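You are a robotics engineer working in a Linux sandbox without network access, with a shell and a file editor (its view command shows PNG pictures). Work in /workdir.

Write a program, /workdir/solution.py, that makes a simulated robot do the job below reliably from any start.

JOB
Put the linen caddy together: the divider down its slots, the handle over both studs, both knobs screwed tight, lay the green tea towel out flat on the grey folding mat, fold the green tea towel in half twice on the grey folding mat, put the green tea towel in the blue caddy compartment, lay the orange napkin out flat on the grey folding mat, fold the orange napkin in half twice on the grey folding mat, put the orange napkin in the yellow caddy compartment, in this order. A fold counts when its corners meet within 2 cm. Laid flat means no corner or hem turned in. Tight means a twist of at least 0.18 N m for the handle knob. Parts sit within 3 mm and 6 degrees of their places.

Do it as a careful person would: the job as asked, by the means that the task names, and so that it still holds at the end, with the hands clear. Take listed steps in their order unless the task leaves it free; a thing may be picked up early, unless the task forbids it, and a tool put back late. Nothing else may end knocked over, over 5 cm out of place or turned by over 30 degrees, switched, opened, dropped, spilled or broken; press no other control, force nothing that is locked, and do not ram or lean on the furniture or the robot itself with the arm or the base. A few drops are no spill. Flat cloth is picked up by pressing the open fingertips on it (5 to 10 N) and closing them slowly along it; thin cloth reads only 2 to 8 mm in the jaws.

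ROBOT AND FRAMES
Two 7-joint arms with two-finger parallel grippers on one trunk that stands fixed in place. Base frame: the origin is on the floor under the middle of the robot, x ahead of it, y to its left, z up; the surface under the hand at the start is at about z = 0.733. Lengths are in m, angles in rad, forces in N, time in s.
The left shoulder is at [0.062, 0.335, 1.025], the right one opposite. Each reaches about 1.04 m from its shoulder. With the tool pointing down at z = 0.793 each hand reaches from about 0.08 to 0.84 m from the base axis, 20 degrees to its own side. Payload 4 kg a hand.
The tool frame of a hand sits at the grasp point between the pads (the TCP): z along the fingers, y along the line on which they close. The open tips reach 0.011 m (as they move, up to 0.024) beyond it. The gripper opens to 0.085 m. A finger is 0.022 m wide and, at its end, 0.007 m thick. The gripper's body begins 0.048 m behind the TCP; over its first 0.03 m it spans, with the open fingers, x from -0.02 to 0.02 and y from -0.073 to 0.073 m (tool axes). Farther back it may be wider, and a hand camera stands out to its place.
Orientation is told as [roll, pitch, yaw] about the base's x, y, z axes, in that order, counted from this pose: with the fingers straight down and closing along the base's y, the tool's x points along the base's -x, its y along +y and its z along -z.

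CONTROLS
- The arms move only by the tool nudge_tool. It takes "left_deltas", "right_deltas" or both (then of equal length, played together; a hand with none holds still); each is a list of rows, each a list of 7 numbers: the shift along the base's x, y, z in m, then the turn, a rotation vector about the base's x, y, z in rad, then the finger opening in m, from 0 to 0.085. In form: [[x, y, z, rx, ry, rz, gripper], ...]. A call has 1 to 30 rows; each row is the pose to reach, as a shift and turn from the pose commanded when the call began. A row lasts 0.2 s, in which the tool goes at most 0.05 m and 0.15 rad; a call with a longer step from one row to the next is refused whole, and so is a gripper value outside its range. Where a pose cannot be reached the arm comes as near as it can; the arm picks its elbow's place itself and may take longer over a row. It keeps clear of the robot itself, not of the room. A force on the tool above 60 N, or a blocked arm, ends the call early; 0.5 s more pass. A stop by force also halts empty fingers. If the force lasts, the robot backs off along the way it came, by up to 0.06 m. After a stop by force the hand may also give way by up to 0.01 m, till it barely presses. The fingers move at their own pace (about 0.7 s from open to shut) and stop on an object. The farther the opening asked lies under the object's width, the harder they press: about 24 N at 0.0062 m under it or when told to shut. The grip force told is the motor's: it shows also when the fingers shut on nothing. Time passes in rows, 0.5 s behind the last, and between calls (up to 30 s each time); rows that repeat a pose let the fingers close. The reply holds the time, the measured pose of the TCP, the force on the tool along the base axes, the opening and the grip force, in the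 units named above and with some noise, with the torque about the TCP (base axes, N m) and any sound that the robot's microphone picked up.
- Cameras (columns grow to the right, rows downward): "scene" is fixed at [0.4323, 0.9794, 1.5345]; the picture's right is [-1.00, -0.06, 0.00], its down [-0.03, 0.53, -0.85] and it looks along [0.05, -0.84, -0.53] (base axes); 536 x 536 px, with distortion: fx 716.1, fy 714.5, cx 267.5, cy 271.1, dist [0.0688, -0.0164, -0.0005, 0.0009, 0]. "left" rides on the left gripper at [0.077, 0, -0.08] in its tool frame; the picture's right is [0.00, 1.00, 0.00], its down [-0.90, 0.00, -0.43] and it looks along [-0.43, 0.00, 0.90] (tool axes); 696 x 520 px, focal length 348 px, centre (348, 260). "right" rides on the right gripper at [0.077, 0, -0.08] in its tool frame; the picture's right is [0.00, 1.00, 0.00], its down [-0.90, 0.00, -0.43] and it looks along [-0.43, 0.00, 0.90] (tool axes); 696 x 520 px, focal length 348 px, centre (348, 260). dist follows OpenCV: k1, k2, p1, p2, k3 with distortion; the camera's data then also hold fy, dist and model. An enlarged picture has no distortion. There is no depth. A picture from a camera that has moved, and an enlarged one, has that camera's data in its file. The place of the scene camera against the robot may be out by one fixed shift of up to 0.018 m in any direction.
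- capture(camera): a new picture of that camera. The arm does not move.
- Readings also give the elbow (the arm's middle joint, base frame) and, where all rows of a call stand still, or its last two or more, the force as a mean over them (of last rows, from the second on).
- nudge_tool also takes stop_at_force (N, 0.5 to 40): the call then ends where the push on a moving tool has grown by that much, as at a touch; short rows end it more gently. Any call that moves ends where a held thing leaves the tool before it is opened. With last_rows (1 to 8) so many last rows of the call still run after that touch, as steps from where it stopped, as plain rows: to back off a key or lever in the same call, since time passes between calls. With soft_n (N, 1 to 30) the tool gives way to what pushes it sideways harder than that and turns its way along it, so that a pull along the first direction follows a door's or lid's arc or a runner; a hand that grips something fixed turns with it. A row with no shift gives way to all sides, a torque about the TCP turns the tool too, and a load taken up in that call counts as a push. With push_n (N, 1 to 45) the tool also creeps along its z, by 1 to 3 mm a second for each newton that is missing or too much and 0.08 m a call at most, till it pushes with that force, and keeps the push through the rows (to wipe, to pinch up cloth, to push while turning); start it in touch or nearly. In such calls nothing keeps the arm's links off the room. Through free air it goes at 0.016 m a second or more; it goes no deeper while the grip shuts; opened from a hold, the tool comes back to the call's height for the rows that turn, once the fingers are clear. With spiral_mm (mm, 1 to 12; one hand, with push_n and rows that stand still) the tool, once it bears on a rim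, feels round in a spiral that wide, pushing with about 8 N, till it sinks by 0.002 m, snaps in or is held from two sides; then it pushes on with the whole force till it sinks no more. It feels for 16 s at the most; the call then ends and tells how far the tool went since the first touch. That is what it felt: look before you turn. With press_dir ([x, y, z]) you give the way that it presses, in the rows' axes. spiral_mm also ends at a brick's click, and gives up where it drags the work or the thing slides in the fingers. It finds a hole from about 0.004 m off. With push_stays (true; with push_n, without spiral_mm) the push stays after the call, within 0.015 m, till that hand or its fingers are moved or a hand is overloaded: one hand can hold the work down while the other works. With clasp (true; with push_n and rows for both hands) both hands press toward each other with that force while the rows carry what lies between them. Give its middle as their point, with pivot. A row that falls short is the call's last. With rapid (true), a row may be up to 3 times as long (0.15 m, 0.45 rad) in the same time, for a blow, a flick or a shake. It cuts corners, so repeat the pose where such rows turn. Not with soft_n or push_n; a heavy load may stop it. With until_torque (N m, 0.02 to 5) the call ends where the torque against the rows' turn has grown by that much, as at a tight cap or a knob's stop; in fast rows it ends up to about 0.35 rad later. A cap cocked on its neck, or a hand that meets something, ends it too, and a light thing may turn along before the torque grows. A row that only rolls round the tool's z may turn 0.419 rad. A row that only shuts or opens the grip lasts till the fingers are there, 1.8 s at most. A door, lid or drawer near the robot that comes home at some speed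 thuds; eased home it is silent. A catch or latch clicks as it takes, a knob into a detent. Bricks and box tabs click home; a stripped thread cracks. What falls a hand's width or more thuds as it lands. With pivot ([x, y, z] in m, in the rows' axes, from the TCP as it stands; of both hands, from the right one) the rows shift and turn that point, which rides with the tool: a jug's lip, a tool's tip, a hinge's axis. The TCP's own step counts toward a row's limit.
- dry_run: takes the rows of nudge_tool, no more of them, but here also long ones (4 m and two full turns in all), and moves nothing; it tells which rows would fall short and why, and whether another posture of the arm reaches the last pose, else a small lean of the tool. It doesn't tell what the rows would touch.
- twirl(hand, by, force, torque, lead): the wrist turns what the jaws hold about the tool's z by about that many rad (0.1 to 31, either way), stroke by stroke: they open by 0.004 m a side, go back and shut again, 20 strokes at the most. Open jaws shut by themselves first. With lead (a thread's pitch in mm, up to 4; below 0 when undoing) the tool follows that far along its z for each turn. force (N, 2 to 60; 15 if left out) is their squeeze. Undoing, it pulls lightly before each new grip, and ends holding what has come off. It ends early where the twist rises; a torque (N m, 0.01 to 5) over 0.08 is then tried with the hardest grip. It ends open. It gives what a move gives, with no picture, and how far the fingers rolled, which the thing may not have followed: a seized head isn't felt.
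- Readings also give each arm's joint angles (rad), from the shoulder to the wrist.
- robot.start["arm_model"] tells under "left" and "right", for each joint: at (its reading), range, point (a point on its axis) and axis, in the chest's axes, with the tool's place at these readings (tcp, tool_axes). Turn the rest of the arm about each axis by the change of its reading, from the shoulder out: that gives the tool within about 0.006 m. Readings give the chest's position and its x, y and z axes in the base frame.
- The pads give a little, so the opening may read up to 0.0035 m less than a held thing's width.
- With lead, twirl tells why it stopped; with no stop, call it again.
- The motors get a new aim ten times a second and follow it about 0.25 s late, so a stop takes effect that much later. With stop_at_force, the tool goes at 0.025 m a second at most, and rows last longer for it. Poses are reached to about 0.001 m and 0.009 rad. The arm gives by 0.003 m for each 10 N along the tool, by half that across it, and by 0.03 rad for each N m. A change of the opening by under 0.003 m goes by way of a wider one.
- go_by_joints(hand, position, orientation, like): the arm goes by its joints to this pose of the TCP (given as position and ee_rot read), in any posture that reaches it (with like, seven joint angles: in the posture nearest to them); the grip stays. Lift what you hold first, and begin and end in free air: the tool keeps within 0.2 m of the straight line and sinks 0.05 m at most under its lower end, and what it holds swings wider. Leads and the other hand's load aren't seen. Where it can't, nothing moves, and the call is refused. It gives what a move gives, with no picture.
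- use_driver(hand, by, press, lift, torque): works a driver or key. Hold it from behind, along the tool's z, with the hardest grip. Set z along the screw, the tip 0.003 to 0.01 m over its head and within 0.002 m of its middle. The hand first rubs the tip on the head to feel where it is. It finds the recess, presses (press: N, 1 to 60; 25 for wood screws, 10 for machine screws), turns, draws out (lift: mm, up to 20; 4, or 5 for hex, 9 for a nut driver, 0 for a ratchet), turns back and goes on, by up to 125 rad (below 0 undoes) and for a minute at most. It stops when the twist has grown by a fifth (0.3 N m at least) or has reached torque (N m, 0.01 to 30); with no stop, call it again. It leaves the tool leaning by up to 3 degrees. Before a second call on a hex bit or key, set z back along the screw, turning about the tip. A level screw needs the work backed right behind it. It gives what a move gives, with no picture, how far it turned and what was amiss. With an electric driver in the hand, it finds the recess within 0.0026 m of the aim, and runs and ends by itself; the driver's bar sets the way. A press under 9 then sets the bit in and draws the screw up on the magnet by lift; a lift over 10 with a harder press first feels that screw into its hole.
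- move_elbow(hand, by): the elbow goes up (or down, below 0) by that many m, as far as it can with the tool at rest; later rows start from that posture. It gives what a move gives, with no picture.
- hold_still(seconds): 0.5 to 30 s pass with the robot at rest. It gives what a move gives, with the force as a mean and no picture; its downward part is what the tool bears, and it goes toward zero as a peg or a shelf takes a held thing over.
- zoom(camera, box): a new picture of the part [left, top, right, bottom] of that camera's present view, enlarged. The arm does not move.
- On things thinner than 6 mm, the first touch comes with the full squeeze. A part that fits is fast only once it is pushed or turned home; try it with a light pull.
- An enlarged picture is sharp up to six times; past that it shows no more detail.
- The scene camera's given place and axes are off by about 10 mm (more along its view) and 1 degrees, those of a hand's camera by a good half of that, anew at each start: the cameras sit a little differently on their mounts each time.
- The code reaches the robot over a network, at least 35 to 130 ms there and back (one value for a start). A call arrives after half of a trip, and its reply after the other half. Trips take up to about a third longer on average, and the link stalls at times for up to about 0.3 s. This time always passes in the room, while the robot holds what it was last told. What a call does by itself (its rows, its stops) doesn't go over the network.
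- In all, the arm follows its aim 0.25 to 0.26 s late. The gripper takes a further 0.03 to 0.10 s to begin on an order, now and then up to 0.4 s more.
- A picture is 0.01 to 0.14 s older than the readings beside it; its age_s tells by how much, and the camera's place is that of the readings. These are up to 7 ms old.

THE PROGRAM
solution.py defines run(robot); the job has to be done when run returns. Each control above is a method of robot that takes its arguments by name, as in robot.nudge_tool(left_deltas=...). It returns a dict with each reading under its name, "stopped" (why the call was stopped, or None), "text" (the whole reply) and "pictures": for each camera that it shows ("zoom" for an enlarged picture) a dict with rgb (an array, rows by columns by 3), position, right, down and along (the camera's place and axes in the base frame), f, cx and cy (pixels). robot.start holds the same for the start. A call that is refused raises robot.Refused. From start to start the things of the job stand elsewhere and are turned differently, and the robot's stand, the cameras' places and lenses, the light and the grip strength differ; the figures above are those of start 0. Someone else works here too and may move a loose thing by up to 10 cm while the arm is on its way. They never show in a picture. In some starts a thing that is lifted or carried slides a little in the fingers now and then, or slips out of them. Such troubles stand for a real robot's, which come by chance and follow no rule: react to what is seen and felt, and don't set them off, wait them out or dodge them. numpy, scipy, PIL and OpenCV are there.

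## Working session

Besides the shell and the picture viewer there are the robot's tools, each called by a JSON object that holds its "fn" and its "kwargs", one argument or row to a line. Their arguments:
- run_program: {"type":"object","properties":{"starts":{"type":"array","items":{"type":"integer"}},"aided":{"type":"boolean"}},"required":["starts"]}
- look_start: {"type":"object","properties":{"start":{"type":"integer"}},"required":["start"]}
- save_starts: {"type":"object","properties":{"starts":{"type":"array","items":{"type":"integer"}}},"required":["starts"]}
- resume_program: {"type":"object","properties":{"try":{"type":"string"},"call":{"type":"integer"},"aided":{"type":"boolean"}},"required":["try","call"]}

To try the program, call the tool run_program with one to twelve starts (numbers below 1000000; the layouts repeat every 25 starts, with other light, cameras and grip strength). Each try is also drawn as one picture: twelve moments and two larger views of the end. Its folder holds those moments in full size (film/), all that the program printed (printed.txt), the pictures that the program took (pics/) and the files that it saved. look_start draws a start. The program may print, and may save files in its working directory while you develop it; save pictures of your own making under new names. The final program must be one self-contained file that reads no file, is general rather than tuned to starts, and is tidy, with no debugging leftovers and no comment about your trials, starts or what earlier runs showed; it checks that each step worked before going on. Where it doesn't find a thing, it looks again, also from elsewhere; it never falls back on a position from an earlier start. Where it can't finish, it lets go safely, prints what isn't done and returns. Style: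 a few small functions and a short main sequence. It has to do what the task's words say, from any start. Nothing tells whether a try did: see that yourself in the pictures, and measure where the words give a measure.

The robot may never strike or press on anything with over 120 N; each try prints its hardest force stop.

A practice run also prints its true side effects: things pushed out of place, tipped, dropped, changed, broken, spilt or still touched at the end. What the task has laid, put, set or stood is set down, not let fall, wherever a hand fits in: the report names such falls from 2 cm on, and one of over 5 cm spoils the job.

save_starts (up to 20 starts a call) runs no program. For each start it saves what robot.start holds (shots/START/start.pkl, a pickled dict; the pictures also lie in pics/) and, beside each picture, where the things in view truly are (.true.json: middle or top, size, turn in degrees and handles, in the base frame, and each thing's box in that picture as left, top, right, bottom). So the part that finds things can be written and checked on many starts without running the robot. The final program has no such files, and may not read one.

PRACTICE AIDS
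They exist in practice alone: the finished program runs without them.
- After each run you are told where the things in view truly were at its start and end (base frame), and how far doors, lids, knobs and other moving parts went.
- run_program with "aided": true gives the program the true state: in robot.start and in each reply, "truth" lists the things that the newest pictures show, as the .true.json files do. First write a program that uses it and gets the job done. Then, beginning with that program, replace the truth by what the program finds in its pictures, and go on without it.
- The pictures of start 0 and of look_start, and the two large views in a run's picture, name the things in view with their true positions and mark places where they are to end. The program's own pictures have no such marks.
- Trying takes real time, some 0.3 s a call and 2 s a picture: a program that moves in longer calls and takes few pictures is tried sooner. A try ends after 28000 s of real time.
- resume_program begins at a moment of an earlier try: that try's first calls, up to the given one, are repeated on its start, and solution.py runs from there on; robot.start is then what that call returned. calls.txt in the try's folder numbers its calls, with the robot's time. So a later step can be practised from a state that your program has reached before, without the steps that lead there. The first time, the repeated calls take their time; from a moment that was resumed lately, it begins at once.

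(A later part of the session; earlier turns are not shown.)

```bash
cd /workdir && cat src/a_rig.py src/b_see.py
```

```text
"""Puts the linen caddy together, then lays out, folds and stows the tea towel and the napkin."""
from collections import namedtuple
from itertools import permutations, product

import cv2
import numpy as np
from scipy.ndimage import binary_fill_holes, gaussian_filter1d, maximum_filter1d
from scipy.optimize import least_squares
from scipy.spatial.distance import cdist
from scipy.spatial.transform import Rotation

LEFT, RIGHT = HANDS = "left", "right"
OTHER = {LEFT: RIGHT, RIGHT: LEFT}
SIDE = {LEFT: 1, RIGHT: -1}
SHOULDER = {h: np.array([0.06, 0.33 * SIDE[h], 1.025]) for h in HANDS}
CAMERA_OUT = {LEFT: 1.5 * np.pi, RIGHT: 0.5 * np.pi}  # the yaws that turn each camera away from the other hand
UPPER_ARM, FOREARM, WRIST_TO_TCP, WRIST_NEAREST, WRIST_FARTHEST = 0.42, 0.314, 0.31, 0.27, 0.722
FINGERS_DOWN = np.diag([-1.0, 1.0, -1.0])
CAMERA_PLACE, CAMERA_AXES = np.array([0.077, 0, -0.08]), np.array([[0, 1, 0], [-0.9, 0, -0.43], [-0.43, 0, 0.9]])
# Balls (x, y, z, radius in the tool frame) that cover the hand with its cameras.
HULL = np.array([[0.08, 0, -0.085, 0.025], [0.07, 0.03, -0.15, 0.028], [0.07, -0.03, -0.15, 0.028],
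                 [-0.05, 0.015, -0.13, 0.032], [-0.05, -0.015, -0.13, 0.032], [0, 0.045, -0.06, 0.025],
                 [0, -0.045, -0.06, 0.025], [0, 0, -0.12, 0.048], [0, 0, -0.22, 0.05], [0, 0, -0.31, 0.06],
                 [0, 0.02, 0.005, 0.014], [0, -0.02, 0.005, 0.014]])
OPEN, TIP = 0.085, 0.023
AHEAD, ASIDE, UP = np.eye(3)
MAT_Z, TRAVEL_Z = 0.733, 0.94


class Failed(Exception):
    """A step that did not work."""


def unit(v):
    return np.asarray(v, float) / (np.linalg.norm(v) + 1e-12)


def heading(v):
    return np.arctan2(v[1], v[0])


def wrapped(angle, period=2 * np.pi):
    return (angle + period / 2) % period - period / 2


def toward(angle):
    return np.array([np.cos(angle), np.sin(angle), 0.0])


def at(point, z=0.0):
    return np.array([point[0], point[1], z])


def apart(a, b):
    """The level distance between points."""
    return np.linalg.norm(np.asarray(a)[..., :2] - np.asarray(b)[..., :2], axis=-1)


def between(points, low, high):
    return np.all((points > low)[..., :2] & (points < high)[..., :2], axis=-1)


def retry(times, step, *args):
    for left in reversed(range(times)):
        try:
            return step(*args)
        except Failed as trouble:
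            if not left:
                raise
            print(f"Trying again: {trouble}.")


# ---------------------------------------------------------------- moving

def pose(point, yaw, lean=(0, 0)):
    """x, y, z, the yaw, and the angles by which the fingers point off the vertical toward x and y."""
    return np.array([*point[:3], yaw, lean[0], lean[1]], float)


def shifted(p, by):
    return np.r_[p[:3] + by, p[3:]]


def level(p, z):
    return shifted(p, UP * (z - p[2]))


def axes_of(p):
    return (Rotation.from_rotvec([p[5], -p[4], 0]) * Rotation.from_rotvec([0, 0, p[3]])).as_matrix() @ FINGERS_DOWN


def on_one_tip(point, yaw, lean, opening, side=1):
    """The pose that has the tip of the finger on this side at the point."""
    p = pose(point, yaw, lean)
    return shifted(p, -axes_of(p) @ [0, side * opening / 2, TIP - 0.012 * (opening / OPEN) ** 3])


def drawn_back(p, by):
    return shifted(p, -by * axes_of(p)[:, 2])


def hull_of(p):
    return p[:3] + HULL[:, :3] @ axes_of(p).T


def wrist_of(p):
    return p[:3] - WRIST_TO_TCP * axes_of(p)[:, 2]


def arm_of(hand, p):
    """Points along the arm, with its elbow up."""
    out = wrist_of(p) - SHOULDER[hand]
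    along = min((out @ out + UPPER_ARM ** 2 - FOREARM ** 2) / (2 * np.linalg.norm(out)), UPPER_ARM)
    elbow = along * unit(out) + np.sqrt(UPPER_ARM ** 2 - along ** 2) * unit(UP - out * out[2] / (out @ out))
    return SHOULDER[hand] + np.linspace([0 * out, elbow, out], [elbow, out, out + 0.15 * axes_of(p)[:, 2]], 8).reshape(-1, 3)


def gap(left, right):
    """The room between the hands, and between the arms, at these poses."""
    return min((cdist(hull_of(left), hull_of(right)) - HULL[:, 3:] - HULL[:, 3]).min(),
               cdist(arm_of(LEFT, left), arm_of(RIGHT, right)).min() - 0.135)


def reaches(hand, p):
    return WRIST_NEAREST < np.linalg.norm(wrist_of(p) - SHOULDER[hand]) < WRIST_FARTHEST


def reaching(hand, point, yaw, lean=(0, 0), way=None, offset=(0, 0, 0)):
    """The pose that has the point at this offset in the tool frame and leans no more than the arm's reach asks."""
    way = unit((point[:3] - SHOULDER[hand])[:2] if way is None else way[:2])
    for more in [*sorted(np.arange(-1.2, 1.2, 0.02), key=abs), 0]:
        p = pose(point, yaw, np.asarray(lean)[:2] + more * way)
        p = shifted(p, -axes_of(p) @ offset)
        if reaches(hand, p):
            break
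    return p


def wrist_yaw(hand, point, yaw, prefer=np.pi, period=np.pi):
    """Of the yaws a period apart, the one that the wrist allows there and that is nearest the preferred one."""
    low = heading(point[:2] - SHOULDER[hand][:2]) + 0.3
    options = np.arange(low + (yaw - low) % period, low + 2 * np.pi - 0.6, period)
    return options[np.argmin(np.abs(options - prefer))] if len(options) else low


def bent_back(hand, yaw):
    """A pose in free air with the fingers pointing outward, the only way that the wrist bends back and straightens."""
    outward = toward(-0.75 * SIDE[hand])
    return pose(at(SHOULDER[hand] + 0.6 * outward, 0.96), yaw, outward)


class Rig:
    """The robot with its newest readings and its cameras' corrections, moved by absolute poses."""

    def __init__(self, robot):
        self.robot, self.last = robot, robot.start
        self.grip = dict.fromkeys(HANDS, OPEN)
        self.shut = dict.fromkeys(HANDS, 0.0)
        self.mount = dict.fromkeys(HANDS, np.zeros(6))
        self.gains = dict.fromkeys(HANDS, np.ones(3))

    def call(self, name, **args):
        try:
            self.last = getattr(self.robot, name)(**args)
        except self.robot.Refused as refusal:
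            raise Failed(f"the robot refused a move ({refusal})") from refusal
        return self.last

    def read(self, hand, what):
        return np.array(self.last[f"{hand}_{what}"])

    def pose(self, hand):
        point = self.read(hand, "position")
        turn = Rotation.from_euler("xyz", self.read(hand, "ee_rot"))
        fingers = turn.apply(-UP)
        lean = unit(fingers[:2]) * np.arccos(np.clip(-fingers[2], -1, 1))
        yaw = (Rotation.from_rotvec([-lean[1], lean[0], 0]) * turn).as_rotvec()[2]
        about = heading(point - SHOULDER[hand]) + np.pi - SIDE[hand] * sum(self.read(hand, "joint angles")[4::2])
        return pose(point, yaw + 2 * np.pi * np.round((about - yaw) / (2 * np.pi)), lean)

    def move(self, paths, grip=None, speed=0.22, **options):
        """Takes each hand through its poses, the hands in step. True if nothing stopped it."""
        paths = {h: np.vstack([self.pose(h), p]) for h, p in paths.items()}
        steps = np.array([np.diff(p, axis=0) for p in paths.values()])
        turns = np.abs(steps[..., 3]) + np.linalg.norm(steps[..., 4:], axis=-1)
        rows = np.maximum(np.linalg.norm(steps[..., :3], axis=-1) / (0.2 * speed), turns / 0.14).max(axis=0)
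        knots = np.r_[0, np.cumsum(rows + 1e-6)]
        times = np.linspace(0, knots[-1], int(np.ceil(knots[-1])) + 1)
        paths = {h: np.column_stack([np.interp(times, knots, c) for c in p.T]) for h, p in paths.items()}
        if grip is not None:
            self.grip.update(dict.fromkeys(paths, grip))
        for first in range(0, len(times) - 1, 30):
            deltas = {f"{h}_deltas": [self.row(p[first], q, self.grip[h]) for q in p[first + 1:first + 31]]
                      for h, p in paths.items()}
            if self.call("nudge_tool", **deltas, **options)["stopped"]:
                return False
        return True

    @staticmethod
    def row(start, end, opening):
        turn = Rotation.from_matrix(axes_of(end) @ axes_of(start).T).as_rotvec()
        return [float(v) for v in (*(end - start)[:3], *turn, opening)]

    def go(self, paths, grip=None, speed=0.22):
        if not self.move(paths, grip, speed):
            raise Failed(f"a move was cut short ({self.last['stopped']})")

    def travel(self, targets, grip=None, clear=TRAVEL_Z):
        """Up to a clear height, across, and down."""
        def over(hand, p):
            return reaching(hand, at(p, max(p[2], clear)), p[3], p[4:])
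        self.go({h: [over(h, self.pose(h)), over(h, p), p] for h, p in targets.items()}, grip)

    def settle(self, hand, target):
        for _ in range(3):
            error = self.pose(hand) - target
            if np.linalg.norm(error[:2]) < 0.0006 and np.abs(error[2:] * [8, 1, 1, 1]).max() < 0.008:
                return
            self.go({hand: target})

    def lower(self, hand, z, force, speed=0.025):
        """Straight down till the hand bears on something; the height at which it ends."""
        self.move({hand: level(self.pose(hand), z)}, speed=speed, stop_at_force=force)
        return self.pose(hand)[2]

    def drag(self, hand, by, turn=0.0):
        """Presses lightly on what the fingertips touch, takes it along, and lifts off."""
        self.move({hand: self.pose(hand) + np.r_[at(by), turn, 0, 0]}, speed=0.08, push_n=3)
        self.go({hand: drawn_back(self.pose(hand), 0.05)})

    def release(self, hands, opening=0.045, back=0.06):
        self.fingers(hands, opening)
        self.go({hand: drawn_back(self.pose(hand), back) for hand in hands})

    def fingers(self, hands, opening):
        self.grip.update(dict.fromkeys(hands, opening))
        self.call("nudge_tool", **{f"{h}_deltas": [[0.0] * 6 + [float(opening)]] for h in hands})

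    def width(self, hand):
        return self.read(hand, "opening") - self.shut[hand]

    def swing(self, hand, p):
        """Goes by the joints, in free air, and ends in the plain posture: the elbow up and the wrist unwound."""
        way = heading(wrist_of(p) - SHOULDER[hand])
        like = [-SIDE[hand] * way, 0.6, 0, 1.7, 0, 0.5, SIDE[hand] * (way + np.pi - p[3])]
        self.call("go_by_joints", hand=hand, position=p[:3].tolist(), like=[float(q) for q in like],
                  orientation=Rotation.from_matrix(axes_of(p) @ FINGERS_DOWN).as_euler("xyz").tolist())

    def twisted(self, hand):
        return abs(self.read(hand, "joint angles")[2]) > 1.0

    def park(self, hand):
        rest = pose([0.36, 0.46, 1.12] if hand == LEFT else [0.4, -0.56, 1.05], np.clip(self.pose(hand)[3], 1.2, 5.2))
        if self.read(hand, "joint angles")[5] < 0:
            self.travel({hand: bent_back(hand, rest[3])})
        elif np.linalg.norm(self.pose(hand)[:3] - rest[:3]) > 0.02:
            self.travel({hand: rest})
        if apart(self.pose(hand), rest) > 0.02 or self.twisted(hand):
            self.swing(hand, rest)

    def view(self, hand):
        return View(self.robot.capture(camera=hand)["pictures"][hand], self.mount[hand], self.gains[hand])

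    def enlarge(self, hand, view, point, half):
        """The part of the present view that lies within so much of a point, enlarged."""
        radius = view.f * half / ((point - view.eye) @ view.axes[2])
        middle = np.clip(view.pixels(point), radius, np.array(view.rgb.shape[1::-1]) - radius)
        picture = self.robot.zoom(camera=hand, box=[int(v) for v in (*middle - radius, *middle + radius)])["pictures"]["zoom"]
        return View(picture, self.mount[hand], self.gains[hand])

    def look(self, hand, point, height, yaw, slant=0.23):
        """A picture from this height over the point; with no slant, from straight above it."""
        yaw = wrist_yaw(hand, point, yaw, period=2 * np.pi)
        offset = CAMERA_PLACE + self.mount[hand][:3] @ CAMERA_AXES + [-slant * height, 0, height]
        self.travel({hand: reaching(hand, point, yaw, offset=offset)}, OPEN)
        return self.view(hand)


# ---------------------------------------------------------------- seeing

# Hue from and to (a full circle is 180), and the least saturation.
COLOURS = {"red": (-8, 7, 95), "orange": (7, 15, 140), "yellow": (19, 29, 130), "green": (36, 58, 70),
           "mint": (59, 85, 38), "blue": (97, 115, 65)}


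def disc(radius):
    return cv2.getStructuringElement(cv2.MORPH_ELLIPSE, (2 * radius + 1,) * 2)


def shrunk(mask, radius):
    return cv2.erode(mask.astype(np.uint8), disc(radius)) > 0


def opened(mask, radius):
    return cv2.morphologyEx(mask.astype(np.uint8), cv2.MORPH_OPEN, disc(radius)) > 0


def closed(mask, radius):
    return cv2.morphologyEx(mask.astype(np.uint8), cv2.MORPH_CLOSE, disc(radius)) > 0


def coloured(rgb, colour):
    low, high, saturation = COLOURS[colour]
    hsv = cv2.cvtColor(rgb, cv2.COLOR_RGB2HSV)
    return ((hsv[..., 0] / 2 - low) % 180 <= high - low) & (hsv[..., 1] * 255 > saturation) & (hsv[..., 2] > 18)


class View:
    """A hand camera's picture, with its colour cast and its place on the mount put right."""

    def __init__(self, picture, mount, gains):
        self.picture = picture
        self.rgb = cv2.GaussianBlur((picture["rgb"] * gains).astype(np.float32), (0, 0), 0.8)
        self.f, self.centre = picture["f"], np.array([picture["cx"], picture["cy"]]) - 0.5
        self.remount(mount)

    def remount(self, mount):
        axes = np.array([self.picture[k] for k in ("right", "down", "along")])
        self.eye = self.picture["position"] + mount[:3] @ axes
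        self.axes = Rotation.from_rotvec(mount[3:]).as_matrix() @ axes
        return self

    def pixels(self, points):
        local = (points - self.eye) @ self.axes.T
        return self.centre + self.f * local[..., :2] / np.maximum(local[..., 2:], 1e-3)

    def rays(self, pixels):
        return np.insert((pixels - self.centre) / self.f, 2, 1, axis=-1) @ self.axes

    def unhidden(self):
        """Where the picture is not taken up by the hand's own fingers."""
        dark = self.rgb.max(axis=2) < 0.45 * np.median(self.rgb.max(axis=2)[:300])
        dark[:300] = False
        labels = cv2.connectedComponents(closed(dark, 4).astype(np.uint8))[1]
        fingers = np.isin(labels, labels[-1][dark[-1]])
        return cv2.dilate(fingers.astype(np.uint8), disc(5)) == 0


class Plan:
    """A view redrawn from above for the level of its middle: rows run along x, columns along y."""

    def __init__(self, view, middle, half, step=0.001):
        self.step, self.corner = step, middle - [half, half, 0]
        self.grid = self.points(np.moveaxis(np.indices((int(2 * half / step) + 1,) * 2), 0, -1))
        pixels = view.pixels(self.grid).astype(np.float32)
        self.rgb = cv2.remap(view.rgb, pixels, None, cv2.INTER_LINEAR)
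        self.seen = cv2.remap(view.unhidden().astype(np.float32), pixels, None, cv2.INTER_LINEAR) > 0.99

    def points(self, cells):
        return self.corner + np.insert(np.asarray(cells) * self.step, 2, 0, axis=-1)

    def cells(self, points):
        cells = np.rint((points - self.corner)[..., :2] / self.step).astype(int)
        return tuple(np.moveaxis(np.clip(cells, 0, len(self.seen) - 1), -1, 0))

    def outlines(self, mask):
        """The outlines of a mask's patches, the largest first."""
        found = cv2.findContours(mask.astype(np.uint8), cv2.RETR_EXTERNAL, cv2.CHAIN_APPROX_NONE)[0]
        return [self.points(c[:, 0, ::-1]) for c in sorted(found, key=cv2.contourArea, reverse=True) if len(c) > 20]


class Box:
    """The smallest rectangle round level points: its middle, length, width and the way along its length."""

    def __init__(self, points):
        (x, y), size, degrees = cv2.minAreaRect(np.float32(points[:, :2] * 1000))
        self.middle = np.array([x / 1000, y / 1000, points[0, 2]])
        self.width, self.length = np.sort(size) / 1000
        self.along = toward(np.radians(degrees + 90 * (size[1] > size[0])))


def spot(view, near, radius, within, by_colour=False):
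    """The middle of the round spot near a point that stands out most from an even surround, or None."""
    step = radius / 10
    plan = Plan(view, near, within + 2 * radius, step)
    shade = np.log(plan.rgb + 15)
    shade -= 0.9 * by_colour * shade.mean(axis=2, keepdims=True)
    reach = np.hypot(*np.indices((41, 41)) - 20)
    core, ring = (np.float32(k / k.sum()) for k in (reach <= 10, (reach > 14) & (reach <= 19)))
    inside, around = cv2.filter2D(shade, -1, core), cv2.filter2D(shade, -1, ring)
    uneven = np.sqrt(np.abs(cv2.filter2D(shade ** 2, -1, ring) - around ** 2).sum(axis=2))
    score = (np.linalg.norm(inside - around, axis=2) - 2 * uneven)[20:-20, 20:-20]
    row, column = np.unravel_index(score.argmax(), score.shape)
    window = np.s_[row:row + 41, column:column + 41]
    if score.max() < 0.05 or not plan.seen[window].all():
        return None
    contrast = (shade[window] - around[row + 20, column + 20]) @ (inside - around)[row + 20, column + 20]
    outlines = plan.outlines((contrast > 0.55 * np.median(contrast[core > 0])) & (reach < 16))
    return Box(outlines[0]).middle + [row * step, column * step, 0] if outlines else None


def fit_mount(views, sightings, marks):
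    """The shift and turn of a camera on its mount that make its sightings (view, mark, pixel) of marks agree."""
    def misses(guess):
        places = np.c_[guess[6:].reshape(-1, 2), marks[:, 2]]
        seen = [views[v].remount(guess[:6]).pixels(places[m]) - pixel for v, m, pixel in sightings]
        return np.r_[np.ravel(seen), guess[:3] / 0.02, guess[3:6] / 0.04]
    fit = least_squares(misses, np.r_[np.zeros(6), marks[:, :2].ravel()], loss="soft_l1", f_scale=0.5, x_scale=0.001)
    return fit.x[:6], np.percentile(np.abs(fit.fun), 80)
```

```bash
cd /workdir && cat src/c_caddy.py src/z_main.py dev/hooks.py dev/m_k.py
```

```text
# ---------------------------------------------------------------- finding the things on the table

Mat, MAT_SIZE = namedtuple("Mat", "low middle high grey"), np.array([0.56, 0.45, 0])
FLOOR_Z, STUD_Z, STUD_SPAN, SLOT_FROM_END = 0.736, 0.868, 0.234, 0.254
LEAST_TURN = 25  # rad that a knob must have run down its stud before a stiff twist means that it is tight
# Colour, size, the level of its outline on the mat, and the TCP's height to take it, once it has entered and when seated.
Part = namedtuple("Part", "name colour length width height top take_z enter_z seat_z")
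DIVIDER = Part("divider", "red", 0.212, 0.015, 0.056, 0.789, 0.782, 0.893, 0.785)
HANDLE = Part("handle", "mint", 0.264, 0.026, 0.016, 0.749, 0.758, 0.9, 0.875)
KNOB = Part("knob", None, 0.03, 0.03, 0.023, 0.748, 0.760, 0.903, 0.8985)
PROBES = sorted(((along, across) for along in range(-3, 4) for across in (-1, 0, 1)), key=lambda p: np.hypot(*p))
OVERVIEWS = ((0.44, -0.3, 0.45), (0.6, -0.3, 0.45), (0.55, -0.5, 1.57), (0.52, -0.28, 3.14), (0.55, -0.25, 4.71))  # x, y, yaw


def search(rig, name, find):
    """What find makes of the first overview in which it finds anything."""
    for *point, yaw in OVERVIEWS:
        found = find(rig.look(RIGHT, at(point, MAT_Z), 0.55, yaw))
        if found is not None:
            return found
    raise Failed(f"the {name} is nowhere to be seen")


def table_plan(view, z):
    return Plan(view, np.array([0.55, -0.3, z]), 0.55, 0.002)


def mat_in(view):
    """The mat: the largest even grey patch. Its colour comes with it."""
    plan = table_plan(view, MAT_Z)
    shade = np.log(plan.rgb + 1)
    dull = plan.seen & (np.ptp(shade, axis=2) < 0.2)
    dull[:, :200] = dull[:, 400:] = dull[:200] = dull[350:] = False
    grey = np.median(plan.rgb[dull], axis=0)
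    shade = cv2.blur(shade - np.log(grey + 1), (3, 3))
    even = opened((np.ptp(shade, axis=2) < 0.07) & (np.abs(shade[..., 1] + 0.1) < 0.35), 6)
    for outline in plan.outlines(even)[:1]:
        low, high = np.percentile(outline, [3, 97], axis=0)
        middle = at([low[0] + MAT_SIZE[0] / 2, (low[1] + high[1]) / 2], MAT_Z)  # the far edge may lie in shadow
        border = (plan.seen & ~even)[plan.cells(middle - 0.29 * AHEAD + np.outer(np.linspace(-0.2, 0.2), ASIDE))]
        if between(high - low - MAT_SIZE, [-0.11, -0.02, 0], [0.03, 0.02, 0]) and border.mean() > 0.5:
            return Mat(middle - MAT_SIZE / 2, middle, middle + MAT_SIZE / 2, grey)
    return None


def floor_in(view, colour):
    plan = table_plan(view, FLOOR_Z)
    boxes = [Box(o) for o in plan.outlines(opened(coloured(plan.rgb, colour), 2))[:1]]
    return boxes[0] if boxes and boxes[0].width > 0.1 else None


def slot_in(view):
    """The middle of the strip between the caddy's two floors and the way along it."""
    blue, yellow = floor_in(view, "blue"), floor_in(view, "yellow")
    if blue is None or yellow is None:
        return None
    ways = [toward(heading(blue.along) + quarter * np.pi / 2) for quarter in range(4)]
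    quarter = np.argmax(np.dot(ways, yellow.middle - blue.middle))
    end = blue.middle - ways[quarter] * (blue.width if quarter % 2 else blue.length) / 2
    return end + ways[quarter] * SLOT_FROM_END, np.cross(UP, ways[quarter])


def find_stud(rig, near):
    near = at(near, STUD_Z)
    for height in (0.16, 0.15, 0.19):
        found = spot(rig.look(RIGHT, near, height, 0.5 * np.pi, 0), near, 0.0032, 0.02, by_colour=True)
        if found is not None and apart(found, near) < 0.005:
            return found
        near = near if found is None else found
    raise Failed("a stud is not to be seen")


def stud_places(rig):
    middle = search(rig, "caddy", slot_in)[0]
    slot = slot_in(rig.look(RIGHT, middle, 0.38, 0.5 * np.pi, 0.17))
    if slot is None:
        raise Failed("the caddy is not where it was seen")
    return [slot[0] + slot[1] * STUD_SPAN * end for end in (-0.5, 0.5)]


def part_in(plan, part, mat, near):
    """The box of the part on the mat or in the caddy that is nearest to a point, or None."""
    if part.colour:
        mask = closed(coloured(plan.rgb, part.colour), 2)
    else:
        value = plan.rgb.max(axis=2)
        mask = plan.seen & (value < 0.55 * cv2.medianBlur(np.uint8(value.clip(0, 255)), int(0.04 / plan.step) * 2 + 1))
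        mask = binary_fill_holes(closed(mask, round(0.004 / plan.step)))
    boxes = [Box(o) for o in plan.outlines(opened(mask, round(0.003 / plan.step)))]
    boxes = [b for b in boxes if 0.7 < b.length / part.length < (1.55 if part is KNOB else 2) and b.width > 0.6 * part.width
             and between(b.middle, mat.low - [0.02, 0.235, 0], mat.high + [0.02, 0.1, 0])]
    return min(boxes, key=lambda b: apart(b.middle, near), default=None)


def holes_in(view, box):
    return [spot(view, box.middle + box.along * STUD_SPAN * end, 0.0045, 0.015) for end in (-0.5, 0.5)]


def find_part(rig, mat, part):
    return search(rig, part.name, lambda view: part_in(table_plan(view, part.top), part, mat, mat.middle))


def close_look(rig, mat, part, near, along=AHEAD):
    """A view, its plan and the part's box, from right over the part."""
    for _ in range(4):
        yaw = 0.5 * np.pi if part is KNOB else wrist_yaw(RIGHT, near, heading(along), 1.5 * np.pi)
        view = rig.look(RIGHT, near, 0.27, yaw, 0 if part is KNOB else 0.38)
        plan = Plan(view, near, 0.3)
        box = part_in(plan, part, mat, near)
        if box and apart(near, box.middle) < 0.015:
            return view, plan, box
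        box = box or find_part(rig, mat, part)
        near, along = box.middle, box.along
    raise Failed(f"the {part.name} is not to be seen from close by")


def calibrate(rig, mat, hand):
    """Finds how the hand's camera sits on its mount from the handle's holes, seen from all round."""
    box = find_part(rig, mat, HANDLE)
    marks = np.array([box.middle + box.along * STUD_SPAN * end for end in (-0.5, 0.5)])
    rig.park(OTHER[hand])
    aim = min(marks, key=lambda m: apart(m, SHOULDER[hand] + 0.3 * AHEAD)) * 0.4 + box.middle * 0.6
    views, sightings = [], []
    for turn, height in ((0.5, 0.38), (1.7, 0.27), (2.9, 0.4), (4.1, 0.27), (5.3, 0.35)):
        views.append(rig.look(hand, aim, height, heading(aim - SHOULDER[hand]) + turn))
        sightings += [(len(views) - 1, m, views[-1].pixels(p)) for m, p in enumerate(holes_in(views[-1], box))
                      if p is not None]
    rig.park(LEFT)
    mount, miss = fit_mount(views, sightings, marks) if len(sightings) > 5 else (None, np.inf)
    if miss > 0.6:
        raise Failed("the handle's holes were not seen well from all round")
    plans = [Plan(view, mat.middle, 0.2, 0.005) for view in views]
    grey = np.median(np.vstack([plan.rgb[plan.seen] for plan in plans]), axis=0)
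    rig.mount[hand], rig.gains[hand] = mount, rig.gains[hand] * 125 / grey


# ---------------------------------------------------------------- picking up a part that has fallen

def free_spot(rig, mat):
    """A place that both hands reach, with bare mat round it for a part that points ahead."""
    plan = Plan(rig.look(RIGHT, mat.middle - 0.1 * AHEAD, 0.55, 0.45), mat.middle, 0.3, 0.005)
    taken = np.abs(np.log((plan.rgb + 1) / 125)).max(axis=2) > 0.4
    taken |= coloured(plan.rgb, HANDLE.colour) | ~between(plan.grid, mat.low, mat.high)
    cost = 20 * cv2.blur(np.float32(taken), (21, 59)) + apart(plan.grid, [0.47, mat.middle[1] + 0.05])
    return plan.grid.reshape(-1, 3)[np.argmin(cost + 20 * (apart(plan.grid, SHOULDER[LEFT]) > 0.73))]


def caddy_frame(studs, part):
    """Points along the caddy's rim and posts, and along the handle if that comes before this part."""
    far, near = (at(stud, 0.765) for stud in studs)
    ahead = np.cross(unit(near - far), UP)
    way = [far + 0.105 * UP, far, far - 0.26 * ahead, near - 0.26 * ahead, near + 0.22 * ahead, far + 0.22 * ahead, far]
    edges = [*zip(way, way[1:]), (near, near + 0.105 * UP), (far + 0.095 * UP, near + 0.095 * UP)]
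    return np.vstack([np.linspace(*edge) for edge in edges[:7 + (part is KNOB)]])


def roomiest(mat, frame, points, yaws, opening):
    """Of the poses with the fingertips astride one of the points, the one with most room round it, and that room."""
    def room_at(p):
        balls = np.vstack([hull_of(p), hull_of(p)[-2:] + np.outer([1, -1], axes_of(p)[:, 1]) * (opening / 2 - 0.02)])
        free = np.minimum(cdist(balls, frame).min(axis=1) - 0.014, mat.high[0] + 0.02 - balls[:, 0])
        return min(*(free - np.r_[HULL[:-2, 3], [0.005] * 4]), 0.012) - 0.008 * np.hypot(*p[4:]) - (not reaches(RIGHT, p))
    poses = [on_one_tip(point + 0.011 * abs(lean) * UP, wrist_yaw(RIGHT, point, yaw, yaw % (2 * np.pi)),
                        lean * toward(yaw), opening, 0)
             for point, yaw, lean in product(points, yaws, np.linspace(-0.5, 0.5, 11))]
    return max(((room_at(p), p) for p in poses), key=lambda option: option[0])


def fetch(rig, mat, part, box, studs):
    """Grips a part as it lies and lifts it out. One that lies too close to a wall is only drawn away from that."""
    frame, opening = caddy_frame(studs, part), min(box.width + 0.022, OPEN)
    points = box.middle + np.outer([0] if part is KNOB else [0, 0.035, -0.035], box.along)
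    yaws = heading(box.along) + np.arange(0, 6, np.pi / (6 if part is KNOB else 1))
    room_left, grip = roomiest(mat, frame, points - UP * min(0.03, box.middle[2] - 0.738), yaws, opening)
    if room_left > 0:
        rig.travel({RIGHT: drawn_back(grip, 0.15)}, opening, 0.96)
        rig.move({RIGHT: grip}, stop_at_force=5)
        rig.fingers([RIGHT], 0)
        if rig.width(RIGHT) > 0.012 and rig.move({RIGHT: drawn_back(grip, 0.15)}, stop_at_force=5):
            return
        rig.release([RIGHT], opening, 0.15)
    press = roomiest(mat, frame, points, yaws, 0)[1]
    rig.travel({RIGHT: drawn_back(press, 0.15)}, 0.001, 0.96)
    rig.move({RIGHT: drawn_back(press, -0.03)}, stop_at_force=2)
    away = at(np.mean(studs, axis=0) - box.middle)
    away -= 0.12 * np.sign(away[0]) * AHEAD if part is KNOB else box.along * (away @ box.along)
    rig.drag(RIGHT, 0.035 * (ASIDE if box.middle[1] > studs[1][1] else unit(away)))
    rig.release([RIGHT], opening, 0.1)
    raise Failed(f"the {part.name} lay too close to a wall")


def put_down(rig, hand, p):
    """Sets the held part down from above this pose; the height at which it bore on the mat."""
    rig.go({hand: shifted(p, 0.06 * UP)}, speed=0.1)
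    z = rig.lower(hand, MAT_Z, 10)
    rig.release([hand], min(rig.width(hand) + 0.024, OPEN))
    return z


def roll_over(rig, part, spot):
    """Stands a bar up that lies on its side: the right hand holds it out, and the left takes it by its other sides."""
    meet = at(spot, 0.81)
    right = drawn_back(pose(meet, np.pi, np.pi / 4 * ASIDE), 0.756 - MAT_Z - part.width / 2)
    left = drawn_back(pose(meet - 0.058 * AHEAD, 0, -np.pi / 4 * ASIDE), part.take_z - MAT_Z - part.height / 2)
    rig.go({RIGHT: pose(at(spot, 0.8), np.pi)})
    rig.lower(RIGHT, 0.756, 8)
    rig.fingers([RIGHT], 0)
    rig.go({RIGHT: [pose(meet, np.pi), right]}, speed=0.1)
    rig.travel({LEFT: drawn_back(left, 0.08)}, part.width + 0.03)
    rig.move({LEFT: left}, stop_at_force=8)
    rig.fingers([LEFT], 0)
    if abs(rig.width(LEFT) - part.width) > 0.005:
        rig.release([LEFT], OPEN)
        put_down(rig, RIGHT, pose(at(spot, 0.756), np.pi))
    else:
        rig.release([RIGHT], OPEN)
        rig.park(RIGHT)
        put_down(rig, LEFT, pose(at(spot - 0.058 * AHEAD, part.take_z - 0.03), 0))
    rig.park(LEFT)


def tumble(rig, box, spot):
    """Gives a knob a quarter turn end over end: it is taken leaning one way, and set down leaning the other."""
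    yaw = wrist_yaw(RIGHT, box.middle, heading(box.along) + np.pi / 2, np.pi / 2)
    grip = drawn_back(pose(at(box.middle, MAT_Z + 0.015), yaw, 0.6 * toward(yaw)), 0.016)
    rig.travel({RIGHT: drawn_back(grip, 0.04)}, 0.055)
    rig.move({RIGHT: grip}, stop_at_force=5)
    rig.fingers([RIGHT], 0)
    rig.go({RIGHT: shifted(grip, 0.05 * UP)})
    put_down(rig, RIGHT, drawn_back(pose(at(spot, MAT_Z), np.pi / 2, (0.6 - np.pi / 2) * ASIDE), 0.016))


def upright(view, box, part):
    if part is KNOB:
        return True
    return abs(box.width - part.width) < abs(box.width - part.height)


def restore(rig, mat, part, box, studs):
    """Brings a fallen part to stand on the mat the right way up."""
    spot = free_spot(rig, mat)
    fetch(rig, mat, part, box, studs)
    here, width = rig.pose(RIGHT), rig.width(RIGHT)
    over = pose(at(spot, 0.77), np.pi, here[4:] @ toward(here[3])[:2] * toward(np.pi))
    rig.travel({RIGHT: level(over, 0.96)}, clear=0.96)
    put_down(rig, RIGHT, over)
    if part is not KNOB and abs(width - part.height) < 0.004:
        roll_over(rig, part, spot)
    for _ in range(5 * (part is KNOB)):
        view, _, box = close_look(rig, mat, part, at(spot, part.top))
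        if upright(view, box, part):
            return
        tumble(rig, box, spot)


# ---------------------------------------------------------------- putting the caddy together

def knob_yaw(box, post, plan):
    """The yaw that keeps the hand and its camera off the caddy's post and the fingers off dark things."""
    def room(yaw):
        x, y = -toward(yaw), toward(yaw + np.pi / 2)
        corners = box.middle + np.array([0.095 * x, -0.065 * x, 0.06 * y, -0.06 * y, 0.08 * x + 0.04 * y, 0.08 * x - 0.04 * y])
        under = plan.rgb[plan.cells(box.middle + np.outer([-0.035, 0.035], y))].min() / np.median(plan.rgb)
        return min(apart(corners, post).min(), 0.06) + 0.1 * min(under, 0.6) - 0.001 * abs(yaw - np.pi / 2)
    return max(heading(box.middle - SHOULDER[RIGHT]) + np.arange(0.4, 5.9, 0.1), key=room)


def take_part(rig, mat, part, studs):
    """Picks the part up after a last look from close by. Gives the pose of the grip."""
    box = find_part(rig, mat, part)
    view, plan, box = close_look(rig, mat, part, box.middle, box.along)
    if not upright(view, box, part) or box.middle[1] - max(abs(box.along[1]) * part.length / 2, 0.035) < mat.low[1] - 0.01:
        scale = min(part.length / box.length, (view.eye[2] - KNOB.top) / (view.eye[2] - part.top))
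        box.middle, box.width = view.eye + (box.middle - view.eye) * scale, box.width * scale
        restore(rig, mat, part, box, studs)
        raise Failed(f"the {part.name} had fallen")
    if part is KNOB:
        yaw = knob_yaw(box, studs[1], plan)
    else:
        holes = holes_in(view, box) if part is HANDLE else [None]
        if all(h is not None for h in holes):
            box.middle, box.along = np.mean(holes, axis=0), unit(holes[1] - holes[0])
        yaw = wrist_yaw(RIGHT, box.middle, heading(box.along), rig.pose(RIGHT)[3])
    grip = reaching(RIGHT, at(box.middle, part.take_z), yaw)
    rig.travel({RIGHT: shifted(grip, 0.045 * UP)}, part.width + 0.024)
    rig.settle(RIGHT, shifted(grip, 0.045 * UP))
    if rig.lower(RIGHT, part.take_z, 8) > part.take_z + 0.004:
        raise Failed(f"the fingers met something on the way to the {part.name}")
< truncated lines 291-307 >
...           return True
    return False


def spiral_down(rig, start, z, force):
    """As feel_down, for a part that is held firmly enough to be pressed on."""
    for width in (3, 4):
        if rig.lower(RIGHT, z - 0.003, 2 * force) > z:
            rig.call("nudge_tool", right_deltas=[[0.0] * 7] * 2, push_n=8, spiral_mm=width)
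        if rig.pose(RIGHT)[2] < z:
            return True
        rig.go({RIGHT: [level(rig.pose(RIGHT), start[2]), start]})
    return False


def slid_by(rig, over, beside):
    """How far the knob has slid down in the fingers, from a touch on the handle."""
    rig.travel({RIGHT: shifted(over, beside)}, clear=0.96)
    slid = rig.lower(RIGHT, 0.88, 2, 0.012) - KNOB.take_z - HANDLE.height - HANDLE.seat_z + HANDLE.take_z
    rig.go({RIGHT: shifted(over, beside + slid * UP)})
    return slid if slid > 0.0015 else 0


def seat_part(rig, part, grip, place, yaw, beside=None):
    """Lowers the held part into its place, or else lays it back."""
    over = pose(at(place, 0.92), yaw, grip[4:] @ toward(grip[3])[:2] * toward(yaw))
    if part is KNOB:
        slid = slid_by(rig, over, beside)
        rig.settle(RIGHT, shifted(over, slid * UP))
        seated = (spiral_down(rig, shifted(over, slid * UP), part.enter_z + slid, 1.5)
                  and feel_down(rig, rig.pose(RIGHT), part.seat_z + slid + 0.0025, 4.5))
    else:
        rig.travel({RIGHT: shifted(over, 0.01 * UP)}, clear=0.96)
        rig.settle(RIGHT, over)
        seated = feel_down(rig, over, part.enter_z, 1.5) and feel_down(rig, rig.pose(RIGHT), part.seat_z + 0.011, 4.5)
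    if not seated or rig.lower(RIGHT, part.seat_z - 0.008, 6, 0.008) < part.seat_z - 0.003:
        rig.travel({RIGHT: shifted(grip, 0.03 * UP)}, clear=0.96)
        put_down(rig, RIGHT, shifted(grip, -0.03 * UP))
        raise Failed(f"the {part.name} did not go into its place")
    rig.fingers([RIGHT], part.width + 0.02)


def press_home(rig, part, middle, along):
    """Presses on a bar to both sides of its middle, and feels whether it is right down."""
    top, yaw = MAT_Z + part.height + part.seat_z - part.take_z, rig.pose(RIGHT)[3]
    rig.go({RIGHT: level(rig.pose(RIGHT), top + TIP + 0.015)})
    rig.fingers([RIGHT], 0.001)
    proud = []
    for side in (1, -1, 1):
        above = pose(at(middle + side * along, top + TIP + 0.015), yaw)
        rig.go({RIGHT: [level(rig.pose(RIGHT), above[2]), above]})
        proud.append(rig.lower(RIGHT, top, 10, 0.012) - TIP - top)
    if max(proud[1:]) > 0.002:
        raise Failed(f"the {part.name} is not right down")


def fit_bar(rig, mat, part):
    far, near = studs = [find_stud(rig, place) for place in stud_places(rig)]
    grip = take_part(rig, mat, part, studs)
    middle = (far + near) / 2
    seat_part(rig, part, grip, middle, wrist_yaw(RIGHT, middle, heading(near - far), grip[3]))
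    press_home(rig, part, middle, 0.04 * unit(near - far) * (part is HANDLE))


def fit_knob(rig, mat, end):
    studs = stud_places(rig)
    stud = find_stud(rig, studs[end])
    seat_part(rig, KNOB, take_part(rig, mat, KNOB, studs), stud, 2.6, 0.03 * unit(studs[1 - end] - studs[end]))
    rig.settle(RIGHT, pose(at(rig.pose(RIGHT), KNOB.seat_z), 2.6))


def tighten(rig):
    """Screws the knob between the fingers down till it is tight. One that binds on the way is backed off."""
    turned = 0
    for _ in range(10):
        reply = rig.call("twirl", hand=RIGHT, by=31, lead=1.0, torque=0.25)
        turned += abs(reply["fingers rolled"])
        if reply["stopped"] and turned < LEAST_TURN:
            turned -= abs(rig.call("twirl", hand=RIGHT, by=-min(turned + 0.1, 6), lead=-1.0)["fingers rolled"])
        elif "torque asked" in (reply["stopped"] or ""):
            return
    raise Failed("a knob does not get tight")


def assemble(rig, mat):
    for part in (DIVIDER, HANDLE):
        retry(8, fit_bar, rig, mat, part)
    for end in (0, 1):
        retry(8, fit_knob, rig, mat, end)
        tighten(rig)


# ---------------------------------------------------------------- the job

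def get_ready(rig):
    """Finds the mat, and calibrates the hands' cameras and fingers."""
    for hand in HANDS:
        rig.park(hand)
    mat = search(rig, "folding mat", mat_in)
    rig.gains[RIGHT] = 125 / mat.grey
    for hand in (RIGHT, LEFT):
        retry(3, calibrate, rig, mat, hand)
    for _ in range(2):
        rig.fingers(HANDS, 0)
    rig.shut = {hand: rig.read(hand, "opening") for hand in HANDS}
    return search(rig, "folding mat", mat_in)


def sized(shape, deep, wide):
    if shape is None or not measures(shape, deep, wide, 0.025):
        raise Failed("the cloth is not neatly folded")
    return shape


def put_away(rig, mat, cloth):
    """Lays the cloth out, folds it twice and stows it. If that does not come out well, it is opened up again."""
    length, width = cloth.length / 2, cloth.width / 2
    shape = lay_flat(rig, mat, cloth)
    shape = sized(turn_sideways(rig, mat, cloth, fold_hanging(rig, mat, cloth, shape)), cloth.width, length)
    shape = find_cloth(rig, mat, cloth, fold_over(rig, mat, cloth, shape))
    shape = find_cloth(rig, mat, cloth, turn_back(rig, mat, cloth, shape))
    if not neat(rig, mat, cloth, shape):
        draw_out(rig, mat, cloth, shape.quad()[0].tip + 0.055 * shape.quad()[0].inward)
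        raise Failed(f"the corners of the {cloth.name} do not meet")
    floor = find_floor(rig, cloth)
    try:
        stow(rig, mat, shape, floor)
    except Failed as trouble:
        print(f"Trying again: {trouble}.")
        set_down(rig, mat, cloth)
        rig.park(RIGHT)
    shape = packet_in(rig, cloth, floor)
    if shape is None:
        raise Failed(f"the {cloth.name} is not in its compartment")
    if not measures(shape, length, width, 0.03):
        retry(3, take_out, rig, mat, cloth, floor, shape)
        raise Failed(f"the {cloth.name} did not stay neatly folded")


def stand_clear(rig):
    """Sets down whatever is still held, and takes the hands away."""
    for hand in HANDS:
        if holds(rig, hand):
            rig.lower(hand, MAT_Z + TIP + 0.005, 3)
    rig.release(HANDS)
    for hand in HANDS:
        rig.park(hand)


def run(robot):
    rig, undone = Rig(robot), ["the caddy", f"the {TOWEL.name}", f"the {NAPKIN.name}"]
    try:
        mat = get_ready(rig)
        assemble(rig, mat)
        for cloth in (TOWEL, NAPKIN):
            undone.pop(0)
            retry(4, put_away, rig, mat, cloth)
        print("The caddy is put together, with the tea towel and the napkin folded in it.")
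    except Failed as trouble:
        print(f"Not done: {', '.join(undone)}; {trouble}.")
    try:
        retry(3, stand_clear, rig)
    except Failed as trouble:
        print(f"The hands may not be clear: {trouble}.")

import sys, time, traceback, functools; sys.path.insert(0,'/workdir/dev')
from util import Log
RB=None
def note(*a): RB.note(*a)
def start(robot):
    global RB
    RB=Log(robot); return Rig(RB)
def finish(): print(round(time.time()-RB.t0),'s',' '*3000)
K=[0]
def save(rgb,tag):
    cv2.imwrite(f'v{K[0]:02d}_{tag}.png',np.uint8(np.clip(rgb,0,255))[...,::-1]); K[0]+=1
def TC(cloth): return np.array(RB.truth[cloth.name]['own_corners'])
import pickle
def draw(shape,cloth,tag,marks=()):
    pl=shape.plan; im=np.ascontiguousarray(np.uint8(pl.rgb.clip(0,255)))
    P=lambda p:tuple(int(c) for c in pl.cells(np.asarray(p))[::-1])
    for c in (shape.corners() if shape.stray()>0.025 else shape.quad()): cv2.line(im,P(c.tip-c.inward*0.005),P(c.tip-c.inward*0.025),(0,0,255),1)
    for c in marks: cv2.line(im,P(c.tip-c.inward*0.005),P(c.tip-c.inward*0.025),(255,255,0),3)
    if cloth.name in RB.truth:
        for c in TC(cloth): cv2.circle(im,P(c),4,(255,0,255),2)
        tag+=f"_o{RB.truth[cloth.name]['lies_open']:.2f}"
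    tag+=f"_a{shape.area/cloth.width/cloth.length:.2f}"
    r,c=pl.cells(shape.middle); h=170; r=int(np.clip(r,h,len(im)-h)); c=int(np.clip(c,h,len(im)-h))
    pickle.dump(dict(outline=shape.outline,rgb=np.uint8(pl.rgb.clip(0,255)),corner=pl.corner,step=pl.step,truth=RB.truth.get(cloth.name),cloth=tuple(cloth)),open(f's{K[0]:02d}.pkl','wb'))
    save(im[r-h:r+h,c-h:c+h],tag)
_gather=gather
WID={}
def gather(rig,slides,*a,**k):
    try: return _gather(rig,slides,*a,**k)
    finally:
        for hand in slides: WID[hand]=round(float(rig.width(hand))*1000,1); print(f'{hand[0]}{rig.width(hand)*1000:.1f}',end=' ')
_taut=pull_taut
def pull_taut(*a):
    r=_taut(*a); print(f't{r*100:.0f}',end=' '); return r
def quick(rig):
    mat=get_ready(rig); pickle.dump((rig.mount,rig.gains,rig.shut,mat._asdict()),open('state.pkl','wb'))
    return tidy(rig,mat)
def tidy(rig,mat,seat=True):
    del PROBES[9:]
    for part,n,dy in ((DIVIDER,'caddy divider',0),(HANDLE,'caddy handle',0),(KNOB,'handle knob0',-0.117),(KNOB,'handle knob1',0.117)):
        for k in range(4):
            if k or part is DIVIDER: rig.look(RIGHT,mat.middle-0.1*ASIDE,0.55,np.pi)
            if n not in RB.truth: break
            t=RB.truth[n]; p=np.array(t['centre']); yaw=4.71 if part is KNOB else wrist_yaw(RIGHT,p,np.radians(t['yaw']),4.71)
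            if p[1]<mat.low[1] or p[2]<0.7: break
            try:
                g=reaching(RIGHT,at(p,part.take_z if p[2]>0.75 or not k else 0.758),yaw); rig.travel({RIGHT:shifted(g,0.04*UP)},OPEN if t['tilt'] else part.width+0.024)
                if apart(RB.truth[n]['centre'],p)>0.002: continue
                rig.go({RIGHT:g}); rig.settle(RIGHT,g); rig.fingers([RIGHT],0)
                if rig.width(RIGHT)<0.005: raise Failed('empty')
                c=RB.truth['linen caddy']; a=np.radians(c['yaw']+90); place=np.array(c['centre'])+toward(a)*0.02+toward(a+np.pi/2)*dy
                if seat and k<2 and not t['tilt']: seat_part(rig,part,rig.pose(RIGHT),place,1.5*np.pi+a,-0.03*np.sign(dy)*ASIDE)
                else: rig.travel({RIGHT:reaching(RIGHT,np.array([mat.low[0]-0.07,-0.65,0.85]),4.71)}); rig.fingers([RIGHT],OPEN)
                break
            except Failed as e: print(n,str(e)[-40:])
    note('assembled')
    return mat
def load(rig,d):
    import pickle
    rig.mount,rig.gains,rig.shut,m=pickle.load(open(f'/workdir/runs/{d}/state.pkl','rb'))
    mid=at([m['low'][0]+0.28,(m['low'][1]+m['high'][1])/2],MAT_Z); mat=Mat(mid-MAT_SIZE/2,mid,mid+MAT_SIZE/2,m['grey'])
    for h in HANDS: rig.grip[h]=0.0 if rig.read(h,'opening')<0.01 else float(min(OPEN,rig.read(h,'opening')))
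    return mat
def snap(rig,point,size=0.05,cam='scene',tag=''):
    p=RB._r.start['pictures'].get('scene') if cam=='scene' and 'scene' in RB._r.start.get('pictures',{}) else None
    if p is None:
        if cam!='scene' or not hasattr(snap,'p'): p=RB.capture(camera=cam)['pictures'][cam]
        if cam=='scene': p=snap.p=getattr(snap,'p',p)
    l=np.array([p[k] for k in('right','down','along')])@(np.array(point)-p['position']); u=np.array([p['cx'],p['cy']])+p['f']*l[:2]/l[2]; r=np.clip(p['f']*size/l[2],12,255)
    H,W=p['rgb'].shape[:2]; u=np.clip(u,r,[W-r,H-r])
    save(RB.zoom(camera=cam,box=[int(u[0]-r),int(u[1]-r),int(u[0]+r),int(u[1]+r)])['pictures']['zoom']['rgb'],f'{RB.n}{tag}')
_find=find_cloth
def meet(cloth):
    T=TC(cloth); D=np.linalg.norm(T[:,None]-T,axis=2); o=RB.truth[cloth.name]['lies_open']
    if D.max()<0.1: return f'_m{D.max()*1000:.0f}'
    m=np.sort(D,axis=1)[:,1]
    return f'_m{m[T[:,1].argmax()]*1000:.0f},{m[T[:,1].argmin()]*1000:.0f}' if m.max()<0.06 else ''
def find_cloth(rig,mat,cloth,near):
    s=_find(rig,mat,cloth,near)
    if cloth.name in RB.truth:
        print(f"|{K[0]}@{RB.n} o{RB.truth[cloth.name]['lies_open']*100:.0f}{meet(cloth)}",end=' '); draw(s,cloth,meet(cloth))
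    else: print(f"|{K[0]}@{RB.n}",end=' '); draw(s,cloth,'')
    return s
def auto(rig,run='042'):
    """loads the calibration of the try that this run resumes"""
    import glob,re
    p=list(RB.start['right_position']); t=RB.start['t']; best=None
    for f in glob.glob(f'/workdir/runs/{run}_start*/log.txt'):
        for l in open(f):
            m=re.match(r'\d+ t=([\d.]+).* R p(\[.*?\])',l)
            if m:
                e=abs(float(m.group(1))-t)*0.001+np.abs(np.array(eval(m.group(2)))-p).sum()
                if best is None or e<best[0]: best=(e,f.split('/')[-2])
    print(best[1]); return load(rig,best[1])
def tipsnap(rig,hand,tag='',size=0.04):
    p=rig.pose(hand); snap(rig,p[:3]+axes_of(p)[:,2]*TIP,size,hand,hand[0]+tag)
def ordered(cloth):
    T=TC(cloth); return [int(np.argmax(T@v)) for v in ([-1,1,0],[-1,-1,0],[1,-1,0],[1,1,0])]
def mm(v): return np.rint(np.asarray(v)*1000).astype(int).tolist()
def held(rig,cloth,h):
    p=rig.pose(h); A=axes_of(p); tip=p[:3]+A[:,2]*TIP; T=TC(cloth); return mm((T[np.argmin(np.linalg.norm(T-tip,axis=1))]-tip)@A)
_call=Rig.call; CAD=[None]
def _c(self,name,**a):
    r=_call(self,name,**a)
    for k in r:
        if 'out of reach' in k: (lambda m: m and float(m[-1])>0.018 and print(f'[OOR {RB.n}{k[0]} {"arm" if "meet" in str(r[k]) else ""}{m[-1][3:]}]',end=' '))(__import__('re').findall(r'short by ([\d.]+) m',str(r[k])))
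    c=RB.truth.get('linen caddy')
    if c:
        c=np.r_[c['centre'][:2],np.radians(c['yaw'])*0.2]
        if CAD[0] is not None and np.abs(c-CAD[0]).max()>0.006: print(f'[CADDY {RB.n} {mm(c-CAD[0])} {[f.name for f in traceback.extract_stack() if f.name not in ('go','move','lower','settle','_c','travel')][-1]}]',end=' '); CAD[0]=c
        if CAD[0] is None: CAD[0]=c
    return r
Rig.call=_c
CUR=[TOWEL]
def corners_rel():
    T=TC(CUR[0]); return mm(T-T[0])[1:]
def peek_pics(rig,tag):
    h={'l':LEFT,'r':RIGHT}.get(tag[-1])
    if h: tipsnap(rig,h,tag,0.1)
    snap(rig,at(tips_of(rig.pose(h or RIGHT)),0.76)+0.05*ASIDE*(h is None),0.11 if h else 0.17,tag=tag)
    print(tag,round(rig.width(h or RIGHT)*1000,1),corners_rel())
def tips(shape,cloth):
    T=TC(cloth); return ' '.join(f"{'abcd'[j]}{(T[j]-c.point)@c.inward*1000:.0f}/{(T[j][2]-.734)*1000:.0f}/{c.short*1000:.0f}" for c in shape.quad() for j in [np.argmin(apart(T,c.point))])
def tk(p):
    return min((t for n,t in RB.truth.items() if 'knob' in n),key=lambda t:apart(t['centre'],p))
def run(robot):
    rig=start(robot)
    try:
        mat=get_ready(rig); print(mm(mat.middle)); studs=stud_places(rig); spot=free_spot(rig,mat); print(mm(spot))
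        box=find_part(rig,mat,KNOB); view,plan,box=close_look(rig,mat,KNOB,box.middle); restore(rig,mat,KNOB,box,studs)
        for i in range(5):
            view,plan,box=close_look(rig,mat,KNOB,at(spot,KNOB.top)); t=tk(box.middle)
            print(RB.n,t['tilt'],t['yaw'],mm(np.array(t['centre'])-box.middle),mm([box.length,box.width]),round(np.degrees(heading(box.along))))
            z=rig.enlarge(RIGHT,view,box.middle,0.05); save(z.rgb,f"k{t['tilt']}"); pickle.dump((view,z,box,t),open(f'k{i}.pkl','wb')) if 0 else None
            save(Plan(view,box.middle,0.05,0.0003).rgb,'p')
            if i<4: tumble(rig,box,spot)
    except Exception: print(traceback.format_exc(chain=False)[-700:])
    finish()
```

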